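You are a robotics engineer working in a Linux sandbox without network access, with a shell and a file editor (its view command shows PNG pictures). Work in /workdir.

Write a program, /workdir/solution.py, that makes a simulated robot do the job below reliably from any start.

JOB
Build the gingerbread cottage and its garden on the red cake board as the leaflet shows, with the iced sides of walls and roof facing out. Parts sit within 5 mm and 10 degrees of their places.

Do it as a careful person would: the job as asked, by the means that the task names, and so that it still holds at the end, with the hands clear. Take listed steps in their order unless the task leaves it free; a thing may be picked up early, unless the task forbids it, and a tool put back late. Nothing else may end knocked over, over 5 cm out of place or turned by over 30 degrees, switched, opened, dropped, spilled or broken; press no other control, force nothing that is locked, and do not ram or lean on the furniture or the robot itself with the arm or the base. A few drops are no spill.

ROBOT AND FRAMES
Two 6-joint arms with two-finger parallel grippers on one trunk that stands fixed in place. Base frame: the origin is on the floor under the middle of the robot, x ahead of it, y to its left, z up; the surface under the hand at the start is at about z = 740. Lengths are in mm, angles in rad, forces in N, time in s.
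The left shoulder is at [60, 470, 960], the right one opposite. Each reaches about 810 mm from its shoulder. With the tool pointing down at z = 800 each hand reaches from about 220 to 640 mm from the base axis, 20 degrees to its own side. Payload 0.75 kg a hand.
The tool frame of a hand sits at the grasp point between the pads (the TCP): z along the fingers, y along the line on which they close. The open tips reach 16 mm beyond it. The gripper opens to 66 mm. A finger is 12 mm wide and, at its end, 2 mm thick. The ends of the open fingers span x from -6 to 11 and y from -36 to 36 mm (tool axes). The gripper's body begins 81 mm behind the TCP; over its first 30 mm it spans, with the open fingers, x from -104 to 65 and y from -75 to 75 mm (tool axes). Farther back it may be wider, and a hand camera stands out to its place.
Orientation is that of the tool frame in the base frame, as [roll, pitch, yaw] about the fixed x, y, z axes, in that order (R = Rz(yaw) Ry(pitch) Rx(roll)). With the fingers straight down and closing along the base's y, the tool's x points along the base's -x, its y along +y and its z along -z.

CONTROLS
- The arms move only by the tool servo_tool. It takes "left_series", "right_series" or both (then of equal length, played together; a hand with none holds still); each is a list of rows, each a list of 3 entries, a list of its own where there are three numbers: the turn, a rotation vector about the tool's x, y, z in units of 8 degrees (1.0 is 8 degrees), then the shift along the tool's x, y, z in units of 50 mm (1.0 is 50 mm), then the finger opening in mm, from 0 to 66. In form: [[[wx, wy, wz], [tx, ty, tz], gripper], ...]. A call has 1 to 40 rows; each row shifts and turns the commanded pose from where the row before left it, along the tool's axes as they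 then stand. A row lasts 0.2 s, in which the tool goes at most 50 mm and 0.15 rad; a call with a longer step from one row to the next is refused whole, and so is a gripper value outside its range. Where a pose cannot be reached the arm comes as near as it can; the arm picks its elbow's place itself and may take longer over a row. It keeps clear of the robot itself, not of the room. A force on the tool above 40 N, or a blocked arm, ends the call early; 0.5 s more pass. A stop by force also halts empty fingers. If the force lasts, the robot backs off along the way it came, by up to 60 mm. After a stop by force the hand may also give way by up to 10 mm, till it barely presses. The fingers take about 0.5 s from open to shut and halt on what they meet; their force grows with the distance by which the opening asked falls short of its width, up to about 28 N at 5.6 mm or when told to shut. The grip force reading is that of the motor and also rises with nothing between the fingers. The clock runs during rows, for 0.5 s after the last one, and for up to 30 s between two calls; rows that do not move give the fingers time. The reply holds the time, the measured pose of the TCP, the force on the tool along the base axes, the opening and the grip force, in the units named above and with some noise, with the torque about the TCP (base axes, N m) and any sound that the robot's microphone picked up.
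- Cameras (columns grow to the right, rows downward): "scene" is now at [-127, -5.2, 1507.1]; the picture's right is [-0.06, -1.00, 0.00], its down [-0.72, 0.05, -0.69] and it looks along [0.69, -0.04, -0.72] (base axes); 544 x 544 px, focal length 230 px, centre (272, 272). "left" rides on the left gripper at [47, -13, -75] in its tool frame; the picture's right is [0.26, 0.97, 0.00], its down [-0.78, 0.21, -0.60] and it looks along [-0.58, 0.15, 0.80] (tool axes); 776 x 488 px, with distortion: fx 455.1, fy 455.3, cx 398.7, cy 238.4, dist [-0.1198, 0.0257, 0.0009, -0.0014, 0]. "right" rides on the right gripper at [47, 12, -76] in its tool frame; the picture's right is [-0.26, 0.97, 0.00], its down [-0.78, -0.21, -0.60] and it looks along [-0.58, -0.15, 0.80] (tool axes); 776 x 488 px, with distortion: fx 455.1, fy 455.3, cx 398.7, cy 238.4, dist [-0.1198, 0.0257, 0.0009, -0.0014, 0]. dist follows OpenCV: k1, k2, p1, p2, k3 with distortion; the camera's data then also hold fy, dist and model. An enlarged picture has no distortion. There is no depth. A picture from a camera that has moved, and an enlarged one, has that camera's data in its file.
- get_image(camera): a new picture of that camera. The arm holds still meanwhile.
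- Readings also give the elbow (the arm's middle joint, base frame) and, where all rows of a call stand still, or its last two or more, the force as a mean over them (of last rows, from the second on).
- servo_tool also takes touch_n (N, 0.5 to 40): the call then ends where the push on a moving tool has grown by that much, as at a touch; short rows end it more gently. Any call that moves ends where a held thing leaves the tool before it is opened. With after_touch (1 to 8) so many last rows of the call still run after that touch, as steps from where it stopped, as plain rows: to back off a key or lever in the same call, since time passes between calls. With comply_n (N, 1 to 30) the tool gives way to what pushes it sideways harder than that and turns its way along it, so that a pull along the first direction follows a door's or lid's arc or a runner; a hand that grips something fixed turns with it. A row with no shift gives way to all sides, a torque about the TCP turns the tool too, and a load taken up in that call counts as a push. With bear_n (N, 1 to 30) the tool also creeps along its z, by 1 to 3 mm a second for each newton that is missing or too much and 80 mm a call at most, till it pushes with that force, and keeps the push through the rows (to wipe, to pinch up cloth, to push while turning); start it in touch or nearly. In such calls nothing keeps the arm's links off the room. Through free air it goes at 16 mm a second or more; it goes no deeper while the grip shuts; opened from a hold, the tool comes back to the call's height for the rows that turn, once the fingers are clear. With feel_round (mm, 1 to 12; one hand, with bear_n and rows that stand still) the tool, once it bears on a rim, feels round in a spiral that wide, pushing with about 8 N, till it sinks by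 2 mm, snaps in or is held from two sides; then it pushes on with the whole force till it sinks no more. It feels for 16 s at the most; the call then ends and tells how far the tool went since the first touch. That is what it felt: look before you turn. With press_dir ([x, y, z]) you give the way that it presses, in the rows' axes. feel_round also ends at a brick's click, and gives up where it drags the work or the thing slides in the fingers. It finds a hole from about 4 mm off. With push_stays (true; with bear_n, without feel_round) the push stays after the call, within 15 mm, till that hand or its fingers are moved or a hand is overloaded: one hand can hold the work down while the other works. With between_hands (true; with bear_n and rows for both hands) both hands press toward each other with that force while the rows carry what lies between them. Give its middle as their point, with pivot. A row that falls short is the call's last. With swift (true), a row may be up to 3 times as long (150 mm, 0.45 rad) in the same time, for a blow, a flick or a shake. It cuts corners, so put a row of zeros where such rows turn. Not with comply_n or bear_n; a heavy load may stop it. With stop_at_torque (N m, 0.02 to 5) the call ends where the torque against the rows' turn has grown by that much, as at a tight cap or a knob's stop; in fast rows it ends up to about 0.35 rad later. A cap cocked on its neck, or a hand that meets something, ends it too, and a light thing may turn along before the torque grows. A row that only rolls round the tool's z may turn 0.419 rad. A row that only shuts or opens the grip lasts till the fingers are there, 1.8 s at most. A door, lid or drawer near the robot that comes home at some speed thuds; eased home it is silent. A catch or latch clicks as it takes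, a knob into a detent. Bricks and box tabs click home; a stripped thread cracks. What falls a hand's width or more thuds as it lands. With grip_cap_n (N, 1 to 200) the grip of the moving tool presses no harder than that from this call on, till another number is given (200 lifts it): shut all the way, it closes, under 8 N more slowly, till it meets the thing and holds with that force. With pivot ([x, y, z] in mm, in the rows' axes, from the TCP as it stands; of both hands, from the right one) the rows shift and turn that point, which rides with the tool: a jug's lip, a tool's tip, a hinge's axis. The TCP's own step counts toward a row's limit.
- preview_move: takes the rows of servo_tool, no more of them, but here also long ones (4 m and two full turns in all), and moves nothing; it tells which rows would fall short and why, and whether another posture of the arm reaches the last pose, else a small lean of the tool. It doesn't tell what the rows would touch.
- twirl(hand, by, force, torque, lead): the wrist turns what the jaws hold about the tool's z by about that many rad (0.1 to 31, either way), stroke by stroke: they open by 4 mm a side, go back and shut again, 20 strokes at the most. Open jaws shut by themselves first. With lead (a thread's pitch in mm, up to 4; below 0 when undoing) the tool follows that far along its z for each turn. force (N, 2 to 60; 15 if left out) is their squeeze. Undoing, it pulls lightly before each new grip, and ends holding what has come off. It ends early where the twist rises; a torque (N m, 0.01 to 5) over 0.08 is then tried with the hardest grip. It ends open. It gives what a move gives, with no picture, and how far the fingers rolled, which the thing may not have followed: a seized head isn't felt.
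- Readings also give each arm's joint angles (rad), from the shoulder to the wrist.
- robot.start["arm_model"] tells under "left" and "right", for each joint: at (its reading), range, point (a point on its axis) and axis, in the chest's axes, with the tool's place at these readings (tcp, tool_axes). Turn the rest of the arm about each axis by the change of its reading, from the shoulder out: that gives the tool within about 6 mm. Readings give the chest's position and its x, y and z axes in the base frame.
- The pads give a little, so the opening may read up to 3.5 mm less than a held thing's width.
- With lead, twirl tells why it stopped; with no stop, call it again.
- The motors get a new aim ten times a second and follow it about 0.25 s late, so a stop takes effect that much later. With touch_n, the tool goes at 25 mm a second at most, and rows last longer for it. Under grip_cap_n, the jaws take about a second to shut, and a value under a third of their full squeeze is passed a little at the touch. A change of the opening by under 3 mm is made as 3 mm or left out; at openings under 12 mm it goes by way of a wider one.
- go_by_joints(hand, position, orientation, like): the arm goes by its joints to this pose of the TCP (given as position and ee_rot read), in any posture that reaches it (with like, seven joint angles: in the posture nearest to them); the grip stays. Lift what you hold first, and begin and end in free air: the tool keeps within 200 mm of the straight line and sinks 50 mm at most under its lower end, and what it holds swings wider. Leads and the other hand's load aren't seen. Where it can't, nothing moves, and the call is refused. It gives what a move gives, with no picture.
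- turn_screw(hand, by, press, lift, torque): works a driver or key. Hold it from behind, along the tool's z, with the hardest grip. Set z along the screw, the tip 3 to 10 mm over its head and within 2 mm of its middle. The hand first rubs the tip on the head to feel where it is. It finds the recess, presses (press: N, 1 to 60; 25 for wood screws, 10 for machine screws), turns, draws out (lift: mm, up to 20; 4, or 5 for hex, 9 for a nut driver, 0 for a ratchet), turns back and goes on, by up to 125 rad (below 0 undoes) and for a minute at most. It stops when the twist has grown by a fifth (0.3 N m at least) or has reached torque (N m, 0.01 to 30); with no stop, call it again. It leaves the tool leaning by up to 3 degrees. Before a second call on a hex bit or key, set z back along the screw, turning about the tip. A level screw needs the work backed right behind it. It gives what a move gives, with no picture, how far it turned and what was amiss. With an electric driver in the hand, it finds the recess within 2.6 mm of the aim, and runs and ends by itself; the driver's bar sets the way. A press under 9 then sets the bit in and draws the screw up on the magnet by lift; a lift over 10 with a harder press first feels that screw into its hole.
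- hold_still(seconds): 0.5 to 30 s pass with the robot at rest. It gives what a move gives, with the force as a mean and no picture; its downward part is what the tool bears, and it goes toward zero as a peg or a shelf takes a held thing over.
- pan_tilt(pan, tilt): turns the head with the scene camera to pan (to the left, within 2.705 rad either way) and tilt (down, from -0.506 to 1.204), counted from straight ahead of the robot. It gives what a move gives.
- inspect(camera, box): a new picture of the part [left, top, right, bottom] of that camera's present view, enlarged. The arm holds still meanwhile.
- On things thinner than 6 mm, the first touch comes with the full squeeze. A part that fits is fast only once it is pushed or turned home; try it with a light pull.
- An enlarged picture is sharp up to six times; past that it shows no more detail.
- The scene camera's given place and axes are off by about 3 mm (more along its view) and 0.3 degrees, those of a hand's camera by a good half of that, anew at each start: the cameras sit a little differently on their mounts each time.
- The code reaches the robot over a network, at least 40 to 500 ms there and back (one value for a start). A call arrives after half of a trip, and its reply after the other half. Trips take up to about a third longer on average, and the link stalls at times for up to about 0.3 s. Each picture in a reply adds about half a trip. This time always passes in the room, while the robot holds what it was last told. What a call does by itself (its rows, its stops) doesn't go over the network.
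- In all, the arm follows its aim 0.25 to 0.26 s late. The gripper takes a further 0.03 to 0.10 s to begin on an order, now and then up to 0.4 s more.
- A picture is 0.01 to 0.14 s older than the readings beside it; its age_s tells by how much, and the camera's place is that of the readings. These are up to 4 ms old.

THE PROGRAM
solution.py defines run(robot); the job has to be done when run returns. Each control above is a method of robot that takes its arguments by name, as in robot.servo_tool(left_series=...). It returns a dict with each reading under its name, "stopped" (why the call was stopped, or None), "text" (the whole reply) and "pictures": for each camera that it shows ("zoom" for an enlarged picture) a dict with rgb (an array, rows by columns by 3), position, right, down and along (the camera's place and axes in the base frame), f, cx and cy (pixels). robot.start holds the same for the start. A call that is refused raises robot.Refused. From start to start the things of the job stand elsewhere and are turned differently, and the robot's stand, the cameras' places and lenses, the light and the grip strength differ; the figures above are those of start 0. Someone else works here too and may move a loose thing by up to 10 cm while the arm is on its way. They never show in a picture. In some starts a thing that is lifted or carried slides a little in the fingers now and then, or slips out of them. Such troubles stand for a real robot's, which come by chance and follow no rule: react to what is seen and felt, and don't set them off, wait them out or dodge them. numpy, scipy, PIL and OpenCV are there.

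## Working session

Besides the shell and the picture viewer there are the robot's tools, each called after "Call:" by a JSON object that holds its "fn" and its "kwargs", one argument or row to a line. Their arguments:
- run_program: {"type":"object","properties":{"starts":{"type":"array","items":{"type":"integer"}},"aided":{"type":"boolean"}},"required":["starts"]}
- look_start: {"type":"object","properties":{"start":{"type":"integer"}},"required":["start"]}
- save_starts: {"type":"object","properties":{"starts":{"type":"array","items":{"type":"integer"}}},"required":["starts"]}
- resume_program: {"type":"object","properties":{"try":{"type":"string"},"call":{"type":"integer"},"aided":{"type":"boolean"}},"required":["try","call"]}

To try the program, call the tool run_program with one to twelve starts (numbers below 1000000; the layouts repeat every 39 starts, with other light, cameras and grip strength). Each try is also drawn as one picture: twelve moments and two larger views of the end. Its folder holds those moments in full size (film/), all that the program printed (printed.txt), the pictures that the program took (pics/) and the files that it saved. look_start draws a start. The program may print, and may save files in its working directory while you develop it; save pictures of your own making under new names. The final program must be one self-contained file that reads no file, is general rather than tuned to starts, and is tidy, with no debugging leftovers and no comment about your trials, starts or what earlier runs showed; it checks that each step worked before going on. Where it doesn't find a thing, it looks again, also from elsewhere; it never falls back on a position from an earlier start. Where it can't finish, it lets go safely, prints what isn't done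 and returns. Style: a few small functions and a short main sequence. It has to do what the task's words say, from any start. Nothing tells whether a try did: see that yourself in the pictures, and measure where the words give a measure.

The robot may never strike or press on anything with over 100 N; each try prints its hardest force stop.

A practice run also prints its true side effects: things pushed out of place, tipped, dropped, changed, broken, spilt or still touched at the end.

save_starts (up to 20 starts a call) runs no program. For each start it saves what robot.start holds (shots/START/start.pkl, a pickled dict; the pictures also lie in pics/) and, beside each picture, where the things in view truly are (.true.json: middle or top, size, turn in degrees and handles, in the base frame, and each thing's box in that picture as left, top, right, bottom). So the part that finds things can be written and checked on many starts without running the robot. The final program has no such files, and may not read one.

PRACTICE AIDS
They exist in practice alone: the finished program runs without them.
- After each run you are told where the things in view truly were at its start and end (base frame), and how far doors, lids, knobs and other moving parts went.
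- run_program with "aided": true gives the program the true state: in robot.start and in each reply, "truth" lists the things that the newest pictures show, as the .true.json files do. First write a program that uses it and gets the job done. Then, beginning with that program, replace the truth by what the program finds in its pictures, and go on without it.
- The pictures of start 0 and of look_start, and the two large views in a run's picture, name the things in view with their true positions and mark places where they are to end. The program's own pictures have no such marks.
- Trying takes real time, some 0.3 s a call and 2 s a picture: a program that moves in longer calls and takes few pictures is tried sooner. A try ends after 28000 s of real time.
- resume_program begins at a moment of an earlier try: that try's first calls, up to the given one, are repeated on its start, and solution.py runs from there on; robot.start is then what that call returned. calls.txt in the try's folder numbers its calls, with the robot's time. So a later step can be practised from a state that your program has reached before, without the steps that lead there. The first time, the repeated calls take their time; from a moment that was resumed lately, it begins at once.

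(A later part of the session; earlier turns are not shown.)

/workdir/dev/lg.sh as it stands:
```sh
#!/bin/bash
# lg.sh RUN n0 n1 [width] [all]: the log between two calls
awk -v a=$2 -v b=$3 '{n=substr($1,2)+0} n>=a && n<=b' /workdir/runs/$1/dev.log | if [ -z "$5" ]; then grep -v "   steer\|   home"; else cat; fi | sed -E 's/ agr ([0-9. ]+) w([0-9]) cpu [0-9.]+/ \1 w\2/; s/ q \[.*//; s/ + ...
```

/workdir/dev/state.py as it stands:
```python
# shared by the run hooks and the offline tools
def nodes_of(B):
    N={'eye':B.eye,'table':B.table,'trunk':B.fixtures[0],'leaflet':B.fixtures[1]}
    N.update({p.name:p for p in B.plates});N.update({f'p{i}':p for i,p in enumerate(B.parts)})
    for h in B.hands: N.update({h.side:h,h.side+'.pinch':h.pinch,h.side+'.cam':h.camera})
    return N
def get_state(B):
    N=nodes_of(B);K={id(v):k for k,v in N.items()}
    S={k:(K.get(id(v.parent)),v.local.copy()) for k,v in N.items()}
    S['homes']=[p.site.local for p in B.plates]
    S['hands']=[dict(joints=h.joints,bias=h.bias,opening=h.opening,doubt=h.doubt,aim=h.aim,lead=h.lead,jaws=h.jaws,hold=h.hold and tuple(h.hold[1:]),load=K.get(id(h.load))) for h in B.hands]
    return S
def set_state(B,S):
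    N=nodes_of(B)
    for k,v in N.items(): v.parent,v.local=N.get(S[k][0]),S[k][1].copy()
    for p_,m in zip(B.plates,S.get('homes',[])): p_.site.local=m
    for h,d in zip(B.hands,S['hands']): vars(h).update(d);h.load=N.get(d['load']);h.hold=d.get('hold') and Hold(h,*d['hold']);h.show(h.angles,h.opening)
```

```bash
cd /workdir; python dev/rec.py 022_start40 post 3 0.75 150 154 184 && cp tmp/a.png tmp/b.png; python dev/rec.py 022_start40 raw 3 0.75 150 154 184; dev/lg.sh 022_start40 144 186 330 all
```

```text
144 fit lollipop sup 0.63 0.89 0.84 0.81 w1 moved [-0.1 -0.6 0.5 -0.5 1. -0.2] left [0.3 -0.2 -1.1 0. -0.1 -0. ] right [0.3 -0.1 0.5 0.1 -0.1 -0. ] right.pinch [-0. -0.2 0.2 0.5 0.1 -1.2] est-true [1.1 -1.4 -0.3] tilt 3
144 misfit h 13.8 max 13.8 aside 1.4
145 steer right [-1.5 -0.5 -6.3 0.4 -0.5 0. ] left [0.7 -0.3 2. 0.1 -0.1 0.2] calls 1
147 home right left [0. 0.6 -0.4 0.5 0.2 0. ] calls 3
150 fit lollipop sup 0.62 0.87 0.83 0.83 w1 moved [-0.1 0.1 0.4 -0.5 0.1 -0.2] left [0.1 0.1 -0.4 -0. 0.1 -0.1] right [0.2 0.1 0.5 0.1 0. -0.2] right.pinch [0.1 -0.1 -0.2 0.1 -0.5 -0.4] est-true [0.8 -1.3 0.4] tilt 3
150 misfit h 7.7 max 7.7 aside 0.7
150 misfit h 7.7 max 7.7 aside 0.7
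154 fit lollipop sup 0.60 0.89 0.83 0.83 w1 moved [0.5 0. -0.3 0.6 -0.9 -0.1] left [0.2 0.1 -0. -0. 0.1 -0. ] right [0.2 -0.3 -0.4 -0.1 0.1 -0. ] right.pinch [-0.1 0. -0.1 -0.2 0.1 1.2] est-true [0.8 -1.8 0.6] tilt 4
154 misfit h 16.1 max 16.1 aside 1.3
156 steer right [2.7 3.2 11.1 0.4 0.2 0. ] left [-1.3 -1.3 -2.9 0.1 -0.1 -0.1] calls 1
157 home right left [-0.2 -0.3 -0. 0.5 -0.4 -0.1] calls 2
160 fit lollipop sup 0.64 0.87 0.83 0.81 w1 moved [-1. 0.3 0.4 0.4 1.4 -0.1] left [-0.1 0.1 0.3 0. -0.1 -0.1] right [-0.5 0.3 0.4 -0.1 -0.1 0.1] right.pinch [0. -0.1 0.1 0.4 1.2 -1.1] est-true [0.3 -2.1 0.1] tilt 4
160 misfit h 13.4 max 13.4 aside 2.0
161 steer right [-1.1 -1.1 -6.1 -0.8 -1.1 0. ] left [0.1 0.7 1. 0.2 -0. 0. ] calls 1
161 home right left [0.1 1. 0.9 0.2 -0. 0. ] calls 1
164 fit lollipop sup 0.68 0.88 0.84 0.84 w1 moved [0.3 -0.4 -0.6 0. 0.6 -0.2] left [0.1 -0.1 -0.2 0. -0. 0. ] right [0.3 -0.4 -0.6 0. 0.2 -0. ] right.pinch [-0. 0.1 0.1 0.3 0.2 -0.3] est-true [0.1 -1.2 0.6] tilt 3
164 misfit h 7.9 max 8.0 aside 0.6
164 misfit h 7.9 max 8.0 aside 0.6
168 fit lollipop sup 0.62 0.88 0.83 0.83 w1 moved [0.2 0.5 0.2 1. -1. -0.1] left [0.1 0.1 0.1 -0.1 0.1 0. ] right [-0.2 0. 0.1 0.1 -0. -0.1] right.pinch [-0.1 0. -0.1 -0.3 0.3 1.3] est-true [0.7 -1.5 0.7] tilt 4
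168 misfit h 16.2 max 16.2 aside 1.2
170 steer right [2.4 3.5 11.2 0.3 0.3 0. ] left [-1. -0.5 -3.3 -0. 0.3 0.2] calls 1
171 home right left [0. 0.3 0.9 0.3 -0.1 0.2] calls 2
174 fit lollipop sup 0.66 0.90 0.83 0.82 w1 moved [-0.8 0.2 0.6 -0.1 1.8 -0.1] left [-0.2 -0.1 -0.1 0.1 -0.1 -0.1] right [-0.2 0.3 0.6 -0.1 -0.1 0.1] right.pinch [0. -0. 0. 0.6 1. -1.6] est-true [-0.2 -1.7 0.2] tilt 5
174 misfit h 14.5 max 14.6 aside 2.3
175 steer right [-1.8 -1.9 -7.2 -0.1 -1.7 0. ] left [-0.2 -0.4 2.8 -0.1 0.2 -0. ] calls 1
177 home right left [-0. -0.3 -1. 0.1 0.2 0.1] calls 3
180 fit lollipop sup 0.68 0.89 0.85 0.82 w1 moved [0.7 0.4 -0.1 0.5 0.2 -0.4] left [0.4 -0.2 -0.3 -0. -0. 0.1] right [0.7 0.3 -0.1 0.1 -0. -0.1] right.pinch [-0. 0.1 0.2 0.3 0.5 0. ] est-true [0.5 -1.6 0.1] tilt 4
180 misfit h 6.5 max 6.5 aside 0.5
180 misfit h 6.5 max 6.5 aside 0.5
184 fit lollipop sup 0.70 0.85 0.84 0.84 w1 moved [-0.6 -0.3 -0.6 0.4 0.2 -0.1] left [-0.2 0.1 0.4 0. 0. -0.1] right [-0.5 -0.5 -0.6 -0.1 0.2 -0. ] right.pinch [0. 0. -0.1 0. 0.5 0.3] est-true [0.6 -1.8 0.7] tilt 4
184 misfit h 16.3 max 16.3 aside 1.9
186 steer right [-2.9 -0.2 30. -0.1 -0.4 0. ] left [-0.8 -1.3 -1.5 0.2 0.4 0. ] calls 1
186 SETBACK ease_in the lollipop has caught on its way in
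186 SETBACK the lollipop has caught on its way in
```

View /workdir/tmp/a.png

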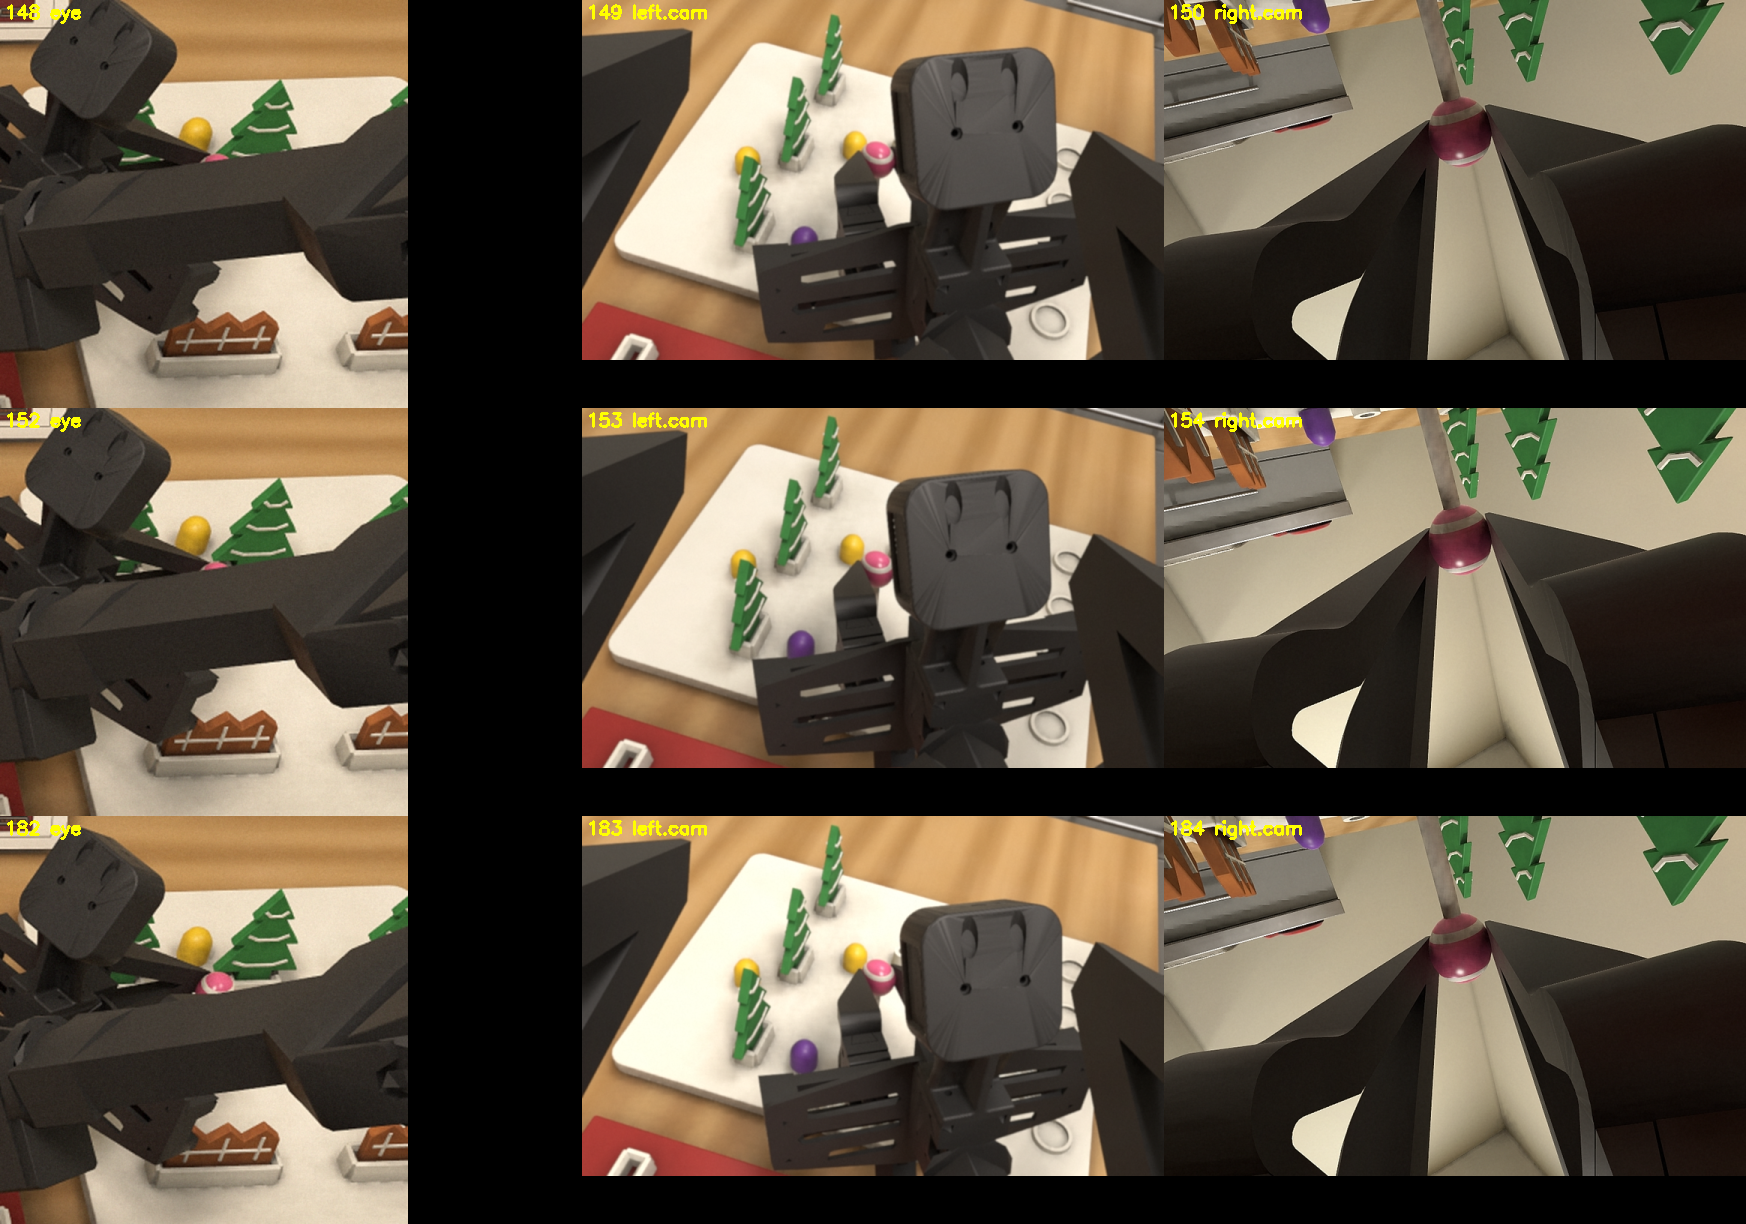

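```bash
cd /workdir; dev/lg.sh 022_start71 900 1260 150 | grep -v "^[0-9]* fit" | head -120
```

```text
905 misfit h 23.9 max 23.9 aside 0.1
909 misfit h 17.5 max 17.5 aside 0.6
909 misfit h 17.5 max 17.5 aside 0.6
913 misfit h -0.4 max -0.4 aside 0.5
913 let_go right
919 ===== 10 tree 73s [0.2 -0.7 -1. 0.1 -0.2 0.1]
920 misfit h -0.4 max -0.4 aside 411.8
920 plan lollipop right cost 1.1 pad [0. -0. 52.5] w 21 cpu 3.1
921 travel left to [300. 470. 1010.] z [-0. -0. -10.] left [0.3 -2.7 -2.6 -1.5 -0.1 -0.5]
921 pick_up lollipop
923 travel right to [564.1 -303. 828.9] z [-1. 1. -10.] left [1.6 2.4 -1.6 0.3 -0.2 0.1]
941 shut right 18.7
944 plan lollipop right cost 0.5 pad [0.9 0.3 50.1] w 21 cpu 0.0
944 ease_in lollipop right site
945 travel right to [390.4 99.7 854.6] z [7. 6. -3.] left [3.3 0.5 1.2 -0.6 0.2 0.4]
946 travel left to [552.6 272.4 897.4] z [0. -8. -5.] left [-6.9 -7.2 -4.1 0.6 1.1 -1.3]
957 misfit h 13.5 max 13.5 aside 0.2
962 misfit h 7.7 max 7.7 aside 0.9
966 misfit h 7.2 max 7.3 aside 0.9
969 misfit h 7.1 max 7.1 aside 1.2
976 misfit h 6.5 max 6.5 aside 0.8
983 misfit h 6.5 max 6.5 aside 1.6
988 misfit h 6.7 max 6.7 aside 0.5
988 misfit h 6.7 max 6.7 aside 0.5
992 misfit h 15.7 max 15.7 aside 0.5
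999 misfit h 13.6 max 13.6 aside 1.0
1004 misfit h 6.4 max 6.4 aside 1.1
1008 misfit h 6.3 max 6.4 aside 0.4
1008 misfit h 6.3 max 6.4 aside 0.4
1012 misfit h 15.6 max 15.6 aside 1.0
1019 misfit h 11.7 max 11.7 aside 0.1
1023 misfit h 9.3 max 9.3 aside 1.0
1029 misfit h 3.7 max 3.8 aside 0.6
1029 misfit h 3.7 max 3.8 aside 0.6
1033 misfit h 15.7 max 15.7 aside 0.9
1035 SETBACK ease_in the lollipop has caught on its way in
1035 SETBACK the lollipop has caught on its way in
1036 travel left to [467.4 212.1 1059.7] z [-1. -9. -5.] left [3.9 4.6 -3.2 0.1 0.9 0.9]
1039 identify lollipop True at [396.3 105.4 830.7] tilt 2 on pinch cpu 6.4 est-true [-5.7 0.4 -0.3] tilt 2 lollipop
1039 plan lollipop right cost 0.1 pad [0.2 0.9 50. ] w 21 STOPOVER [519. -307.4 751.9] [0. -0. 1.] cpu 15.8
1040 travel left to [300. 470. 1010.] z [-0. -0. -10.] left [1.2 -1.2 3. -0.9 -0.7 -0.9]
1040 ease_in lollipop right site
1042 travel right to [521.9 -317.2 854.1] z [-2. 9. -2.] left [-6.5 6.6 -3.4 0.5 2.8 1. ]
1043 travel left to [464.9 -102. 997.6] z [8. -4. -5.] left [-7.9 -6.5 6.3 -0.3 -0.8 -0.4]
1050 misfit h 13.2 max 13.2 aside 1.6
1055 misfit h 6.8 max 6.8 aside 0.8
1060 misfit h 5.5 max 5.5 aside 0.4
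1060 misfit h 5.5 max 5.5 aside 0.4
1064 misfit h 11.1 max 11.1 aside 1.6
1064 misfit h 11.1 max 11.1 aside 1.6
1068 misfit h -0.1 max -0.1 aside 0.4
1068 let_go right
1074 misfit h 0.8 max 0.8 aside 431.6
1074 plan lollipop right cost 0.5 pad [0. 0. 52.5] w 21 cpu 5.6
1075 travel left to [300. 470. 1010.] z [-0. -0. -10.] left [-1. 1.1 -3.6 -0.2 0. -0.1]
1075 pick_up lollipop
1077 travel right to [484. -349.7 842.8] z [5. 7. -5.] left [-2.8 -0.1 3.7 -0.2 -0.3 0.1]
1092 shut right 19.1
1095 plan lollipop right cost 0.0 pad [1. 0.3 53.1] w 21 cpu 0.0
1095 ease_in lollipop right site
1096 travel right to [390.5 103.7 860.5] z [8. 3. -5.] left [7.3 -2.4 -1.4 -1.3 -0.3 0. ]
1097 travel left to [449.9 213.3 1010.1] z [-2. -9. -4.] left [-2.6 0.1 0.3 0.6 0.9 -0.5]
1105 misfit h 14.3 max 14.3 aside 0.5
1109 misfit h 6.0 max 6.0 aside 0.5
1109 misfit h 6.0 max 6.0 aside 0.5
1113 misfit h 15.5 max 15.5 aside 1.6
1122 misfit h 14.0 max 14.1 aside 2.3
1130 misfit h 8.8 max 8.8 aside 1.4
1137 misfit h 4.5 max 4.5 aside 2.3
1142 misfit h 7.4 max 7.4 aside 0.6
1142 misfit h 7.4 max 7.4 aside 0.6
1146 misfit h 11.6 max 11.6 aside 0.9
1146 misfit h 11.6 max 11.6 aside 0.9
1150 misfit h -0.4 max -0.4 aside 1.4
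1150 let_go right
1157 travel left to [300. 470. 1010.] z [-0. -0. -10.] left [3. -2.8 -0.4 -0.9 -0.4 -0.1]
1158 travel right to [300. -470. 1010.] z [-0. -0. -10.] left [-3. 3.8 0.9 0.4 -0.4 -0.3]
1159 plate board at [442.1 10.8] off home [-85.3 -3.7 -0. -0. 0. -0.6]
1160 plate rack at [518.2 301. ] off home [0.7 1.4 0.1 0.2 0. 0.7]
1161 plate tray at [516.1 -277.3] off home [-0.1 0. 0.1 -0. -0.1 0.1]
1162 misfit h -0.5 max -0.5 aside 1.2
1162 ===== 11 lollipop 352s [-0.9 -0.1 -0.6 0.2 0.5 4.9]
1163 misfit h 1.9 max 1.9 aside 120.5
1163 plan lollipop right cost 1.5 pad [0. 0. 33.] w 5 STOPOVER [377.8 -273.9 755.2] [0.9 -0.4 0.2] cpu 15.8
1163 pick_up lollipop
1165 travel right to [479.8 -185.8 826. ] z [-1. -2. -10.] left [4.6 -0.1 2.9 -0.2 -0.6 0.3]
1177 shut right 3.8
1180 plan lollipop right cost 0.3 pad [1.1 0.1 32.8] w 5 STOPOVER [377.7 -273.9 755.2] [0.9 -0.4 0.2] cpu 16.9
1180 ease_in lollipop right site
1181 travel right to [408.1 -287.7 801.4] z [2. -1. -10.] left [0.4 1.6 3.4 0.5 -0.6 0.1]
1182 travel left to [296.4 -22.6 876.3] z [5. -4. -8.] left [-1.2 -2.2 5.9 0.1 -1.3 -0.4]
1193 misfit h 11.7 max 12.1 aside 2.8
1200 misfit h 6.7 max 6.9 aside 0.8
1200 misfit h 6.7 max 6.9 aside 0.8
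1204 misfit h 1.3 max 1.4 aside 0.5
1204 let_go right
1211 travel left to [300. 470. 1010.] z [-0. -0. -10.] left [1.8 -1.5 -3.1 -1.2 -0.1 -0.2]
1212 travel right to [300. -470. 1010.] z [-0. -0. -10.] left [-1.6 0.7 -4.2 0.1 0.7 -0.3]
1213 plate board at [442.2 10.8] off home [-85.3 -3.7 -0. -0. 0. -0.6]
1214 plate rack at [518.2 301.1] off home [0.7 1.5 0.1 0.2 0. 0.7]
1215 plate tray at [516.1 -277.3] off home [-0.1 0. 0.1 -0.1 -0.1 0.1]
1218 travel right to [410.5 -468.7 837.6] z [-4. 5. -7.] left [-0.3 3.5 1.3 -0.2 0.3 0.5]
1220 identify lollipop True at [406.8 -288.9 759.8] tilt 82 on tray cpu 4.8 est-true [-7.2 -0.9 0.8] tilt 81 lollipop
1220 misfit h 3.6 max 3.6 aside 198.1
1220 plan lollipop right cost 0.6 pad [0. 0. 52.5] w 21 cpu 3.3
1220 pick_up lollipop
1222 travel right to [436.4 -300.7 828.9] z [-1. 1. -10.] left [4.1 -4.1 -1. -0.1 0. -0. ]
1248 shut right 15.6
1250 SETBACK pick_up the fingers missed the lollipop
1250 SETBACK the fingers missed the lollipop
1251 travel right to [300. -470. 1010.] z [-0. -0. -10.] left [-2.1 2.4 -1.3 0.6 -0.3 -0.3]
1252 plate board at [442.2 10.7] off home [-85.3 -3.8 -0. -0. 0. -0.6]
1253 plate rack at [518.2 301. ] off home [0.7 1.3 0.1 0.2 0. 0.8]
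1254 plate tray at [516.3 -277.2] off home [0.1 0.2 0.1 -0.1 -0.1 0.1]
1256 travel right to [419.9 -527.7 897.7] z [-2. 4. -9.] left [-0.9 1.5 -2.6 -0.3 0.6 0.3]
1258 identify lollipop True at [406.1 -290.2 759.7] tilt 82 on tray cpu 4.5 est-true [-6.9 -0.2 0.7] tilt 81 lollipop
1258 misfit h 3.3 max 3.3 aside 199.1
1258 plan lollipop right cost 0.7 pad [0. 0. 52.5] w 21 cpu 3.2
1258 pick_up lollipop
1260 travel right to [437.1 -296.8 828.9] z [-1. -0. -10.] left [3.9 -2.4 3.6 -0.1 0. 0. ]
```

```bash
cd /workdir; for d in runs/020* runs/021* runs/022*; do echo $d $(grep -c "SETBACK ease_in the lollipop has caught" $d/dev.log) $(grep -c "ease_in lollipop" $d/dev.log); done; cat src/c_vision.py | sed -n 1,260p
```

```text
runs/020_start0 0 3
runs/020_start10 0 3
runs/020_start16 0 2
runs/020_start21 0 0
runs/020_start24 1 4
runs/020_start25 0 2
runs/020_start26 0 2
runs/020_start29 1 4
runs/020_start3 0 3
runs/020_start34 0 3
runs/020_start5 0 3
runs/020_start7 0 3
runs/021_start0 0 3
runs/021_start10 0 3
runs/021_start16 0 2
runs/021_start21 0 2
runs/021_start24 0 2
runs/021_start25 0 2
runs/021_start26 0 2
runs/021_start29 0 2
runs/021_start3 0 3
runs/021_start30 0 4
runs/021_start34 0 4
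runs/021_start9 0 2
runs/022_start40 3 6
runs/022_start45 0 2
runs/022_start47 0 2
runs/022_start49 0 3
runs/022_start53 0 2
runs/022_start60 0 0
runs/022_start65 1 3
runs/022_start71 1 4
runs/022_start72 0 2
runs/022_start73 1 5
runs/022_start75 0 2
runs/022_start77 0 3


# ---------------------------------------------------------------- the model and its pictures

SURE, LIKELY, DOUBTFUL = 0.52, 0.45, 0.23


class Body:
    """A thing in the model; local is its pose in its parent's frame."""

    def __init__(self, name, shape=None, parent=None, local=np.eye(4), sharp=True):
        self.name, self.shape, self.parent, self.local, self.sharp = name, shape, parent, local, sharp

    @property
    def pose(self):
        return self.parent.pose @ self.local if self.parent else self.local

    @property
    def centre(self):
        return apply(self.pose, self.shape.middle)

    @property
    def points(self):
        return apply(self.pose, self.shape.cloud)

    def strayed(self, points):
        """How far the body has gone from where it had these points."""
        return norm(self.points - points, axis=1).mean()

    def put(self, where, parent):
        self.parent, self.local = parent, inv(parent.pose) @ where if parent else where

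    def rides_on(self, other):
        return self is other or (self.parent is not None and self.parent.rides_on(other))

    def hinges(self):
        """The frame in which the body is shifted and turned to suit the pictures, within its own."""
        return np.eye(4)

    def twists(self):
        """The body's six freedoms in its own frame, as rows of (shift, turn)."""
        *axes, pivot = self.hinges()[:3].T
        return np.block([[np.array(axes), np.zeros((3, 3))], [np.radians(np.cross(pivot, axes)), np.radians(axes)]])

    def nudge(self, step):
        hinges = self.hinges()
        self.local = self.local @ hinges @ pose(Rotation.from_rotvec(np.radians(step[3:])).as_matrix(), step[:3]) @ inv(hinges)


def tones(rgb):
    """Brightness and two hues, on a log scale so that their steps ignore the light."""
    mix = np.array([[1, 1, 1], [3, -3, 0], [0, 3, -3]], np.float32) / 3
    return cv2.GaussianBlur(cv2.transform(np.log(rgb + np.float32(25)), mix), (0, 0), 0.9)


def near_clipped(edges, face, near=5.0):
    """Cuts the faces' edges at a plane just ahead of the camera."""
    behind = edges[:, :, 2] < near
    cut = behind[:, 0] != behind[:, 1]
    a, b = edges[cut, 0], edges[cut, 1]
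    crossings = a + (b - a) * ((near - a[:, 2]) / (b[:, 2] - a[:, 2]))[:, None]
    stubs = np.stack([np.where(behind[cut, :1], b, a), crossings], 1)
    whole = ~behind.any(1)
    return (np.concatenate([edges[whole], stubs, crossings.reshape(-1, 2, 3)]),
            np.concatenate([face[whole], face[cut], face[cut][::2]]))


def runs(starts, counts):
    """For ranges of integers: which range each member belongs to, and the members."""
    which = np.repeat(np.arange(len(counts)), counts)
    return which, np.arange(len(which)) + (starts - np.cumsum(counts) + counts)[which]


def rasterise(corners, face, planes, width, height):
    """The nearest face at each pixel, as nearness * 2 ** 16 + its number + 1."""
    (u0, v0), (u1, v1) = corners.transpose(1, 2, 0)
    top, bottom = np.ceil(np.sort([v0, v1], 0) - 0.5).clip(0, height).astype(int)
    edge, row = runs(top, bottom - top)
    column = np.ceil(u0[edge] + (row + 0.5 - v0[edge]) * (u1 - u0)[edge] / (v1 - v0)[edge] - 0.5)
    crossings = np.sort((face[edge] * height + row) * (width + 1) + column.clip(0, width).astype(int))
    line, first = np.divmod(crossings[::2], width + 1)
    span, column = runs(first, crossings[1::2] - crossings[::2])
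    face, row = np.divmod(line, height)
    a, b, c = planes[face].T * 1e9
    nearness = (a[span] * column + (a / 2 + b * (row + 0.5) + c)[span]).astype(int)
    keys = np.zeros(height * width, int)
    np.maximum.at(keys, (row * width)[span] + column, (nearness << 16) + (face + 1)[span])
    return keys.reshape(height, width)


class View:
    """A picture together with the body of the camera that took it."""

    def __init__(self, camera, picture):
        self.camera, self.rgb = camera, picture['rgb']
        self.focal, self.centre = picture['f'], np.array([picture['cx'], picture['cy']])
        self.size = np.array(self.rgb.shape[1::-1]) // 8 * 8
        self.rgb = self.rgb[:self.size[1], :self.size[0]]

    def pixels(self, points):
        local = apply(inv(self.camera.pose), points)
        return local[..., :2] / local[..., 2:] * self.focal + self.centre

    def rays(self, pixels):
        """Directions to these pixels, one unit long along the camera's axis."""
        slopes = (np.asarray(pixels, float) - self.centre) / self.focal
        return np.concatenate([slopes, np.ones_like(slopes[..., :1])], -1) @ self.camera.pose[:3, :3].T

    def spots(self, pixels, depths):
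        return self.camera.pose[:3, 3] + self.rays(pixels + 0.5) * depths[pixels[..., 1], pixels[..., 0], None]

    def may_show(self, body):
        corners = self.rays([(0, 0), (self.size[0], 0), self.size, (0, self.size[1])])
        walls = unit(np.cross(corners, np.roll(corners, -1, 0)))
        return (walls @ (body.centre - self.camera.pose[:3, 3])).min() > -body.shape.radius

    def render(self, bodies, scale):
        """The model as this camera sees it: depth keys, and each face's colour and owner."""
        seen_from = inv(self.camera.pose)
        edges, faces, planes, colours, owners = [], [], [], [[WOOD]], [-1]
        for number, body in enumerate(bodies):
            shape, world = body.shape, body.pose
            local = seen_from @ world
            normals = shape.normals @ local[:3, :3].T
            offsets = (normals * apply(local, shape.anchors)).sum(1)
            front = (offsets < -1e-3)[shape.face]
            edges.append(apply(local, shape.edges[front]))
            faces.append(shape.face[front] + len(owners) - 1)
            planes.append(normals / np.minimum(offsets, -1e-3)[:, None])
            colours.append(shape.colours * (1 - p('shade', 0.3) * (shape.colour != DARK) * (1 - shape.normals @ world[2, :3]))[:, None])
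            owners += [number] * len(normals)
        edges, faces = near_clipped(np.concatenate(edges), np.concatenate(faces))
        focal, (cx, cy) = self.focal / scale, self.centre / scale
        planes = np.concatenate(planes) @ np.array([[1, 0, -cx], [0, 1, -cy], [0, 0, focal]]) / focal
        keys = rasterise(edges[..., :2] / edges[..., 2:] * focal + (cx, cy), faces, planes, *self.size // scale)
        return keys, np.concatenate(colours).astype(np.float32), np.array(owners)

    def depths(self, bodies):
        """At each pixel, how far along the camera's axis the model or else the table lies."""
        falls = -self.rays(np.indices(self.size).T + 0.5)[..., 2].clip(max=-0.01)
        return np.minimum(1e9 / (self.render(bodies, 1)[0] >> 16).clip(1), (self.camera.pose[2, 3] - TABLE) / falls)


def camera_pose(picture):
    return frame(picture['along'], np.array(picture['right']), picture['position'])


class Camera(Body):
    """Takes enlarged pictures of a ball of space."""

    def __init__(self, robot, name, parent, local):
        super().__init__(name, None, parent, local)
        self.robot, self.whole = robot, View(self, robot.start['pictures'][name])

    def box(self, centre, radius):
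        depth = max(apply(inv(self.pose), centre)[2], 1)
        size, half = self.whole.size, max(radius * self.whole.focal / depth, 20)
        half = np.minimum(half * size / size[1], size / 2)
        middle = self.whole.pixels(centre).clip(half, size - half)
        return np.concatenate([middle - half, middle + half])

    def snap(self, centre, radius):
        reply = self.robot.inspect(camera=self.name, box=self.box(centre, radius).tolist())
        return View(self, reply['pictures']['zoom'])

    def foresee(self, centre, radius):
        """The view that snap would give, without its picture."""
        box = self.box(centre, radius)
        zoom = self.whole.size[0] / (box[2] - box[0])
        cx, cy = (self.whole.centre - box[:2]) * zoom
        return View(self, {'rgb': self.whole.rgb, 'f': self.whole.focal * zoom, 'cx': cx, 'cy': cy})


class Outline:
    """Points on the model's visible edges in one view, to be matched with its picture."""

    def __init__(self, view, bodies, scale, most=260):
        bodies = [body for body in bodies if view.may_show(body)] or bodies
        keys, colours, owners = view.render(bodies, scale // 2)
        size = tuple(view.size // scale)
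        drawn = cv2.resize(colours[keys & 0xFFFF], size, interpolation=cv2.INTER_AREA)
        self.drawn = tones(drawn)
        self.real = tones(cv2.resize(view.rgb, size, interpolation=cv2.INTER_AREA))
        nearest = cv2.dilate(keys.astype(float), np.ones((5, 5)))[::2, ::2].astype(int)
        owner = owners[nearest & 0xFFFF]
        cues = np.float32([body.shape.cues for body in bodies])[owner][:, :, None]
        slopes = np.stack(np.gradient(self.drawn, axis=(1, 0)), 2) * cues
        on_edge = (slopes ** 2).sum((2, 3)) > 0.05 ** 2
        on_edge &= cv2.morphologyEx((keys & 0xFFFF).astype(np.uint16), cv2.MORPH_GRADIENT,
                                    np.ones((2, 2)))[1::2, 1::2] > 0
        on_edge &= np.array([body.sharp for body in bodies] + [False])[owner]
        on_edge[:4], on_edge[-4:], on_edge[:, :4], on_edge[:, -4:] = False, False, False, False
        rows, columns = np.nonzero(on_edge)
        crowd = np.bincount(owner[rows, columns], minlength=1)[owner[rows, columns]]
        keep = RANDOM.random(len(rows)) * crowd < most * np.sqrt(crowd / most).clip(1)
        rows, columns = rows[keep], columns[keep]
        self.view, self.bodies, self.scale, self.owner = view, bodies, scale, owner[rows, columns]
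        self.spots = np.column_stack([columns, rows]).astype(np.float32)
        self.slopes, self.cues = slopes[rows, columns], cues[rows, columns]
        self.normals = np.linalg.eigh(self.slopes @ self.slopes.swapaxes(1, 2))[1][..., 1]
        self.depths = 1e9 / (nearest[rows, columns] >> 16)

    def flow(self, free):
        """How far each point moves in the picture for one sigma of each freedom."""
        camera = self.view.camera.pose
        rays = self.view.rays((self.spots + 0.5) * self.scale)
        points, slopes = camera[:3, 3] + rays * self.depths[:, None], rays @ camera[:3, :2]
        columns = []
        for node, sigma in free.items():
            rides = np.array([body.rides_on(node) for body in self.bodies], float)[self.owner]
            rides -= self.view.camera.rides_on(node)
            twists, at = node.twists() * np.array(sigma)[:, None], node.pose
            motion = twists[:, :3] + np.cross(twists[:, 3:], apply(inv(at), points)[:, None])
            motion = motion @ (at[:3, :3].T @ camera[:3, :3]) * (rides / self.depths)[:, None, None]
            columns.append(motion[..., :2] - motion[..., 2:] * slopes[:, None])
        return np.concatenate(columns, 1) * self.view.focal / self.scale

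    def rates(self, free):
        """The part of the flow that goes across the edges."""
        return np.einsum('nkd,nd->nk', self.flow(free), self.normals)

    def profiles(self, image, reach):
        line = self.spots[:, None] + np.arange(-reach, reach + 1, dtype=np.float32)[:, None] * self.normals[:, None]
        along = cv2.remap(image, line, None, cv2.INTER_LINEAR, borderMode=cv2.BORDER_REPLICATE)
        return np.diff(along, axis=1) * self.cues

    def likeness(self, reach):
        """For each point and each shift across its edge, the match from -1 to 1."""
        if not len(self.spots):
            return np.zeros((0, 2 * reach + 1))
        drawn = self.profiles(self.drawn, 3) * np.hanning(8)[1:-1, None]
        real = np.lib.stride_tricks.sliding_window_view(self.profiles(self.real, reach + 3), 6, 1)
        real = real * np.hanning(8)[1:-1]
        return (2 * np.einsum('nkc,nsck->ns', drawn, real)
                / ((drawn ** 2).sum((1, 2))[:, None] + (real ** 2).sum((2, 3)) + 0.002))

    def scorer(self, flow):
        """A function that rates many trial steps by the edges that they bring into line."""
        flow = flow.astype(np.float32)
        moving = np.nonzero(abs(flow).max((1, 2)) > 0.02)[0]
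        use = moving[::len(moving) // 250 + 1]
        real = np.stack(np.gradient(self.real, axis=(1, 0)), 2).reshape(*self.real.shape[:2], 6)
        real, drawn = np.pad(real, ((1, 1), (1, 1), (0, 0))), self.slopes[use].reshape(-1, 6)
        limit, power = np.array(real.shape[1::-1]) - 1, (drawn ** 2).sum(1) + 0.001
        cues = np.tile(self.cues[use, 0], 2)

        def score(steps):
            spots = self.spots[use] + np.tensordot(steps.astype(np.float32), flow[use], (1, 1)) + 1.5
            spots = spots.clip(0, limit).astype(int)
            found = real.reshape(-1, 6).take(spots[..., 1] * real.shape[1] + spots[..., 0], 0) * cues
            match = 2 * np.einsum('knc,nc->kn', found, drawn) / (np.einsum('knc,knc->kn', found, found) + power)
            return (match.clip(0) ** 2).sum(1) * len(moving) / max(len(use), 1)
        return score


def rough_step(outlines, free, offset):
    """Searches the freedoms of each body in turn, widely at first and then round the best trials."""
    step = np.zeros(len(offset))
    flows = [outline.flow(free) for outline in outlines]
    for k in range(len(free)):
```

```bash
cd /workdir; cat src/c_vision.py | sed -n 260,420p
```

```text
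    for k in range(len(free)):
        own, scorers = slice(6 * k, 6 * k + 6), []
        for outline, flow in zip(outlines, flows):
            scorers.append(outline.scorer(flow[:, own]))
        best = np.zeros((1, 6))
        for width, count in ((1.2, 700), (0.4, 250), (0.2, 200), (0.1, 150), (0.05, 100)):
            trials = best[np.arange(count) % len(best)]
            trials = np.vstack([best, trials + width * RANDOM.normal(size=(count, 6))])
            merit = sum(score(trials) for score in scorers) - 0.5 * ((trials + offset[own]) ** 2).sum(1)
            best = trials[np.argsort(-merit)[:count // 30]]
        step[own] = best[0]
        for outline, flow in zip(outlines, flows):
            outline.spots = outline.spots + np.tensordot(flow[:, own], best[0], (1, 0)).astype(np.float32)
    return step


def fine_step(outlines, free, offset, reach):
    """Robust least squares on the edges' shifts. Gives the step and each point's match."""
    rates = np.concatenate([o.rates(free) for o in outlines])
    curves = np.concatenate([o.likeness(reach) for o in outlines])
    slack = np.concatenate([0.6 * o.view.focal / o.scale / o.depths for o in outlines])
    shifts, rows, step = np.arange(-reach, reach + 1), np.arange(len(rates)), np.zeros(len(offset))
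    for window in np.hypot.outer(np.geomspace(reach / 1.5, 0.7, 7), slack):
        expected = rates @ step
        peak = (curves - 0.15 * ((shifts[:, None] - expected) / (window + 1)).T ** 2)[:, 1:-1].argmax(1) + 1
        before, match, after = (curves[rows, peak + d] for d in (-1, 0, 1))
        found = shifts[peak] + ((after - before) / (2 * (2 * match - before - after).clip(0.02))).clip(-1, 1)
        match = match * np.exp(-0.5 * ((found - expected) / (1.3 * window)) ** 2)
        weights = (match - 0.3).clip(0) / (1 + slack ** 2 / 2)
        information = rates.T * weights @ rates + np.eye(len(step))
        step = np.linalg.solve(information, rates.T @ (weights * found) - offset)
    return step, match


class Fit:
    """Moves the free bodies, each within its six sigmas, till the model matches the views."""

    def __init__(self, views, bodies, sought, steady={}, rough=(8, 4)):
        self.views, self.free = views, sought | steady
        self.sigmas = np.concatenate(list(self.free.values()))
        self.offset = np.zeros(len(self.sigmas))
        for scale in rough:
            self.advance(rough_step([Outline(v, bodies, scale) for v in views], sought, self.offset))
        for scale, reach in ((4, 5), (2, 5), (2, 3)):
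            outlines = [Outline(v, bodies, scale) for v in views]
            step, self.matches = fine_step(outlines, self.free, self.offset, reach)
            self.advance(step)
        self.matched, self.state = self.matches > 0.55, snapshot(self.free)
        self.owners = np.concatenate([np.array(o.bodies)[o.owner] for o in outlines])
        self.sources = np.concatenate([[o.view] * len(o.owner) for o in outlines])

    def advance(self, step):
        self.offset += step
        for node, part in zip(self.free, (step * self.sigmas).reshape(-1, 6)):
            node.nudge(part)

    def support(self, body):
        """The share of a body's visible edges that the pictures bear out."""
        own = self.owners == body
        return self.matched[own].sum() / (own.sum() + 10)

    def evidence(self, body):
        return (self.matches[self.owners == body] - 0.5).sum()

    def agreement(self, *views):
        own = np.any([self.sources == view for view in views], 0)
        return (self.matched[own].sum() + 30) / (own.sum() + 50)

    def trust(self, body):
        return min([self.support(body)] + [self.agreement(view) for view in self.views])


def snapshot(nodes):
    return {node: dict(vars(node)) for node in nodes}


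def restore(state):
    for node, values in state.items():
        vars(node).update(values)
        node.nudge(np.zeros(6))


def careful_fit(views, bodies, sought, subject, steady={}):
    """Fits, and searches again more widely as long as the pictures don't bear the result out."""
    start, fits = snapshot(sought | steady), []
    for width in (1, 2, 3, 4):
        restore(start)
        fits.append(Fit(views, bodies, {node: width * np.array(sigma) for node, sigma in sought.items()}, steady))
        if fits[-1].trust(subject) > SURE:
            break
    best = max(fits, key=lambda fit: fit.trust(subject) + fit.agreement(*views) + 0.12 * (fit is fits[0]))
    restore(best.state)
    return best


def colour_map(view, bodies, colour):
    """For each pixel, from -1 to 1, how much better this colour explains it than the model or another colour does."""
    keys, colours, _ = view.render(bodies, 1)
    real, light = tones(view.rgb), view.rgb.mean(2, np.float32, keepdims=True)

    def misfit(paint):
        paint = np.float32(paint)
        return (real - tones(paint * light / paint.mean(-1, keepdims=True)))[..., 1:]

    rivals = {WHITE, WOOD, PINK, PURPLE, YELLOW, RED} - {colour, RED if colour == CHERRY else colour}
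    drawn, own, *others = [misfit(paint) for paint in (colours[keys & 0xFFFF], colour, *rivals)]
    own, *others = norm(np.array([own, drawn, *others]) - np.median(drawn, (0, 1)), axis=3)
    return ((np.min(others, 0) - own) / 0.06).clip(-1, 1)


def patches(image):
    """The pixels of each patch in a colour map, the largest patch first."""
    mask = cv2.morphologyEx(np.uint8(image > 0.3), cv2.MORPH_OPEN, np.ones((3, 3)))
    count, labels = cv2.connectedComponents(cv2.dilate(mask, np.ones((3, 3))))
    return sorted((np.argwhere(labels == k)[:, ::-1] for k in range(1, count)), key=len, reverse=True)


class Silhouette:
    """Rates poses of a shape's heart by how much of its main colour and of white it covers in the views."""

    def __init__(self, views, bodies, shape):
        points, face = shape.skin
        self.views, self.points, self.normals = views, points - shape.heart, shape.normals[face]
        self.scatter = 8 + shape.radius / 2
        self.white = (shape.colours[face] == WHITE).all(1).astype(int)
        self.maps = [np.stack([colour_map(view, bodies, colour) for colour in (shape.colour, WHITE)]) for view in views]
        self.depths = [view.depths(bodies) for view in views]

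    def cover(self, poses, rigour=1):
        """The rigour tells how much other colours count against a pose."""
        total = 0
        for view, maps, depths in zip(self.views, self.maps, self.depths):
            local = inv(view.camera.pose) @ poses
            points = apply(local, self.points)
            pixels = (points[..., :2] / points[..., 2:] * view.focal + view.centre).clip(0, view.size - 1).astype(int)
            columns, rows = np.moveaxis(pixels, 2, 0)
            facing = (-unit(local[:, None, :3, 3]) @ local[:, :3, :3] @ self.normals.T)[:, 0].clip(0)
            seen = points[..., 2] < depths[rows, columns] + 2
            total += (facing * seen * maps[self.white, rows, columns].clip(-rigour)).mean(1)
        return total

    def guesses(self, spot, count=160):
        """Poses near a spot that cover the colours well, the best first."""
        poses = pose(Rotation.random(20 * count, RANDOM).as_matrix(), spot + RANDOM.normal(size=(20 * count, 3)) * self.scatter)
        poses = poses[np.argsort(-self.cover(poses, 0))[:count]]
        for rigour, reach in ((0.1, 1), (0.4, 0.6), (0.7, 0.3)):
            merits = self.cover(poses, rigour)
            for width in np.geomspace(reach, reach / 4, 50):
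                steps = RANDOM.normal(size=(2, count, 3)) * width * RANDOM.random((2, count, 1))
                trials = poses @ pose(Rotation.from_rotvec(steps[0]).as_matrix(), 12 * steps[1])
                trials[merits < 0.5 * merits.max(), :3, 3] = poses[merits.argmax(), :3, 3]
                rivals = self.cover(trials, rigour)
                poses[rivals > merits], merits = trials[rivals > merits], np.maximum(merits, rivals)
        return poses[np.argsort(-merits)[:(merits > 0.75 * merits.max()).sum() + 1]]
```

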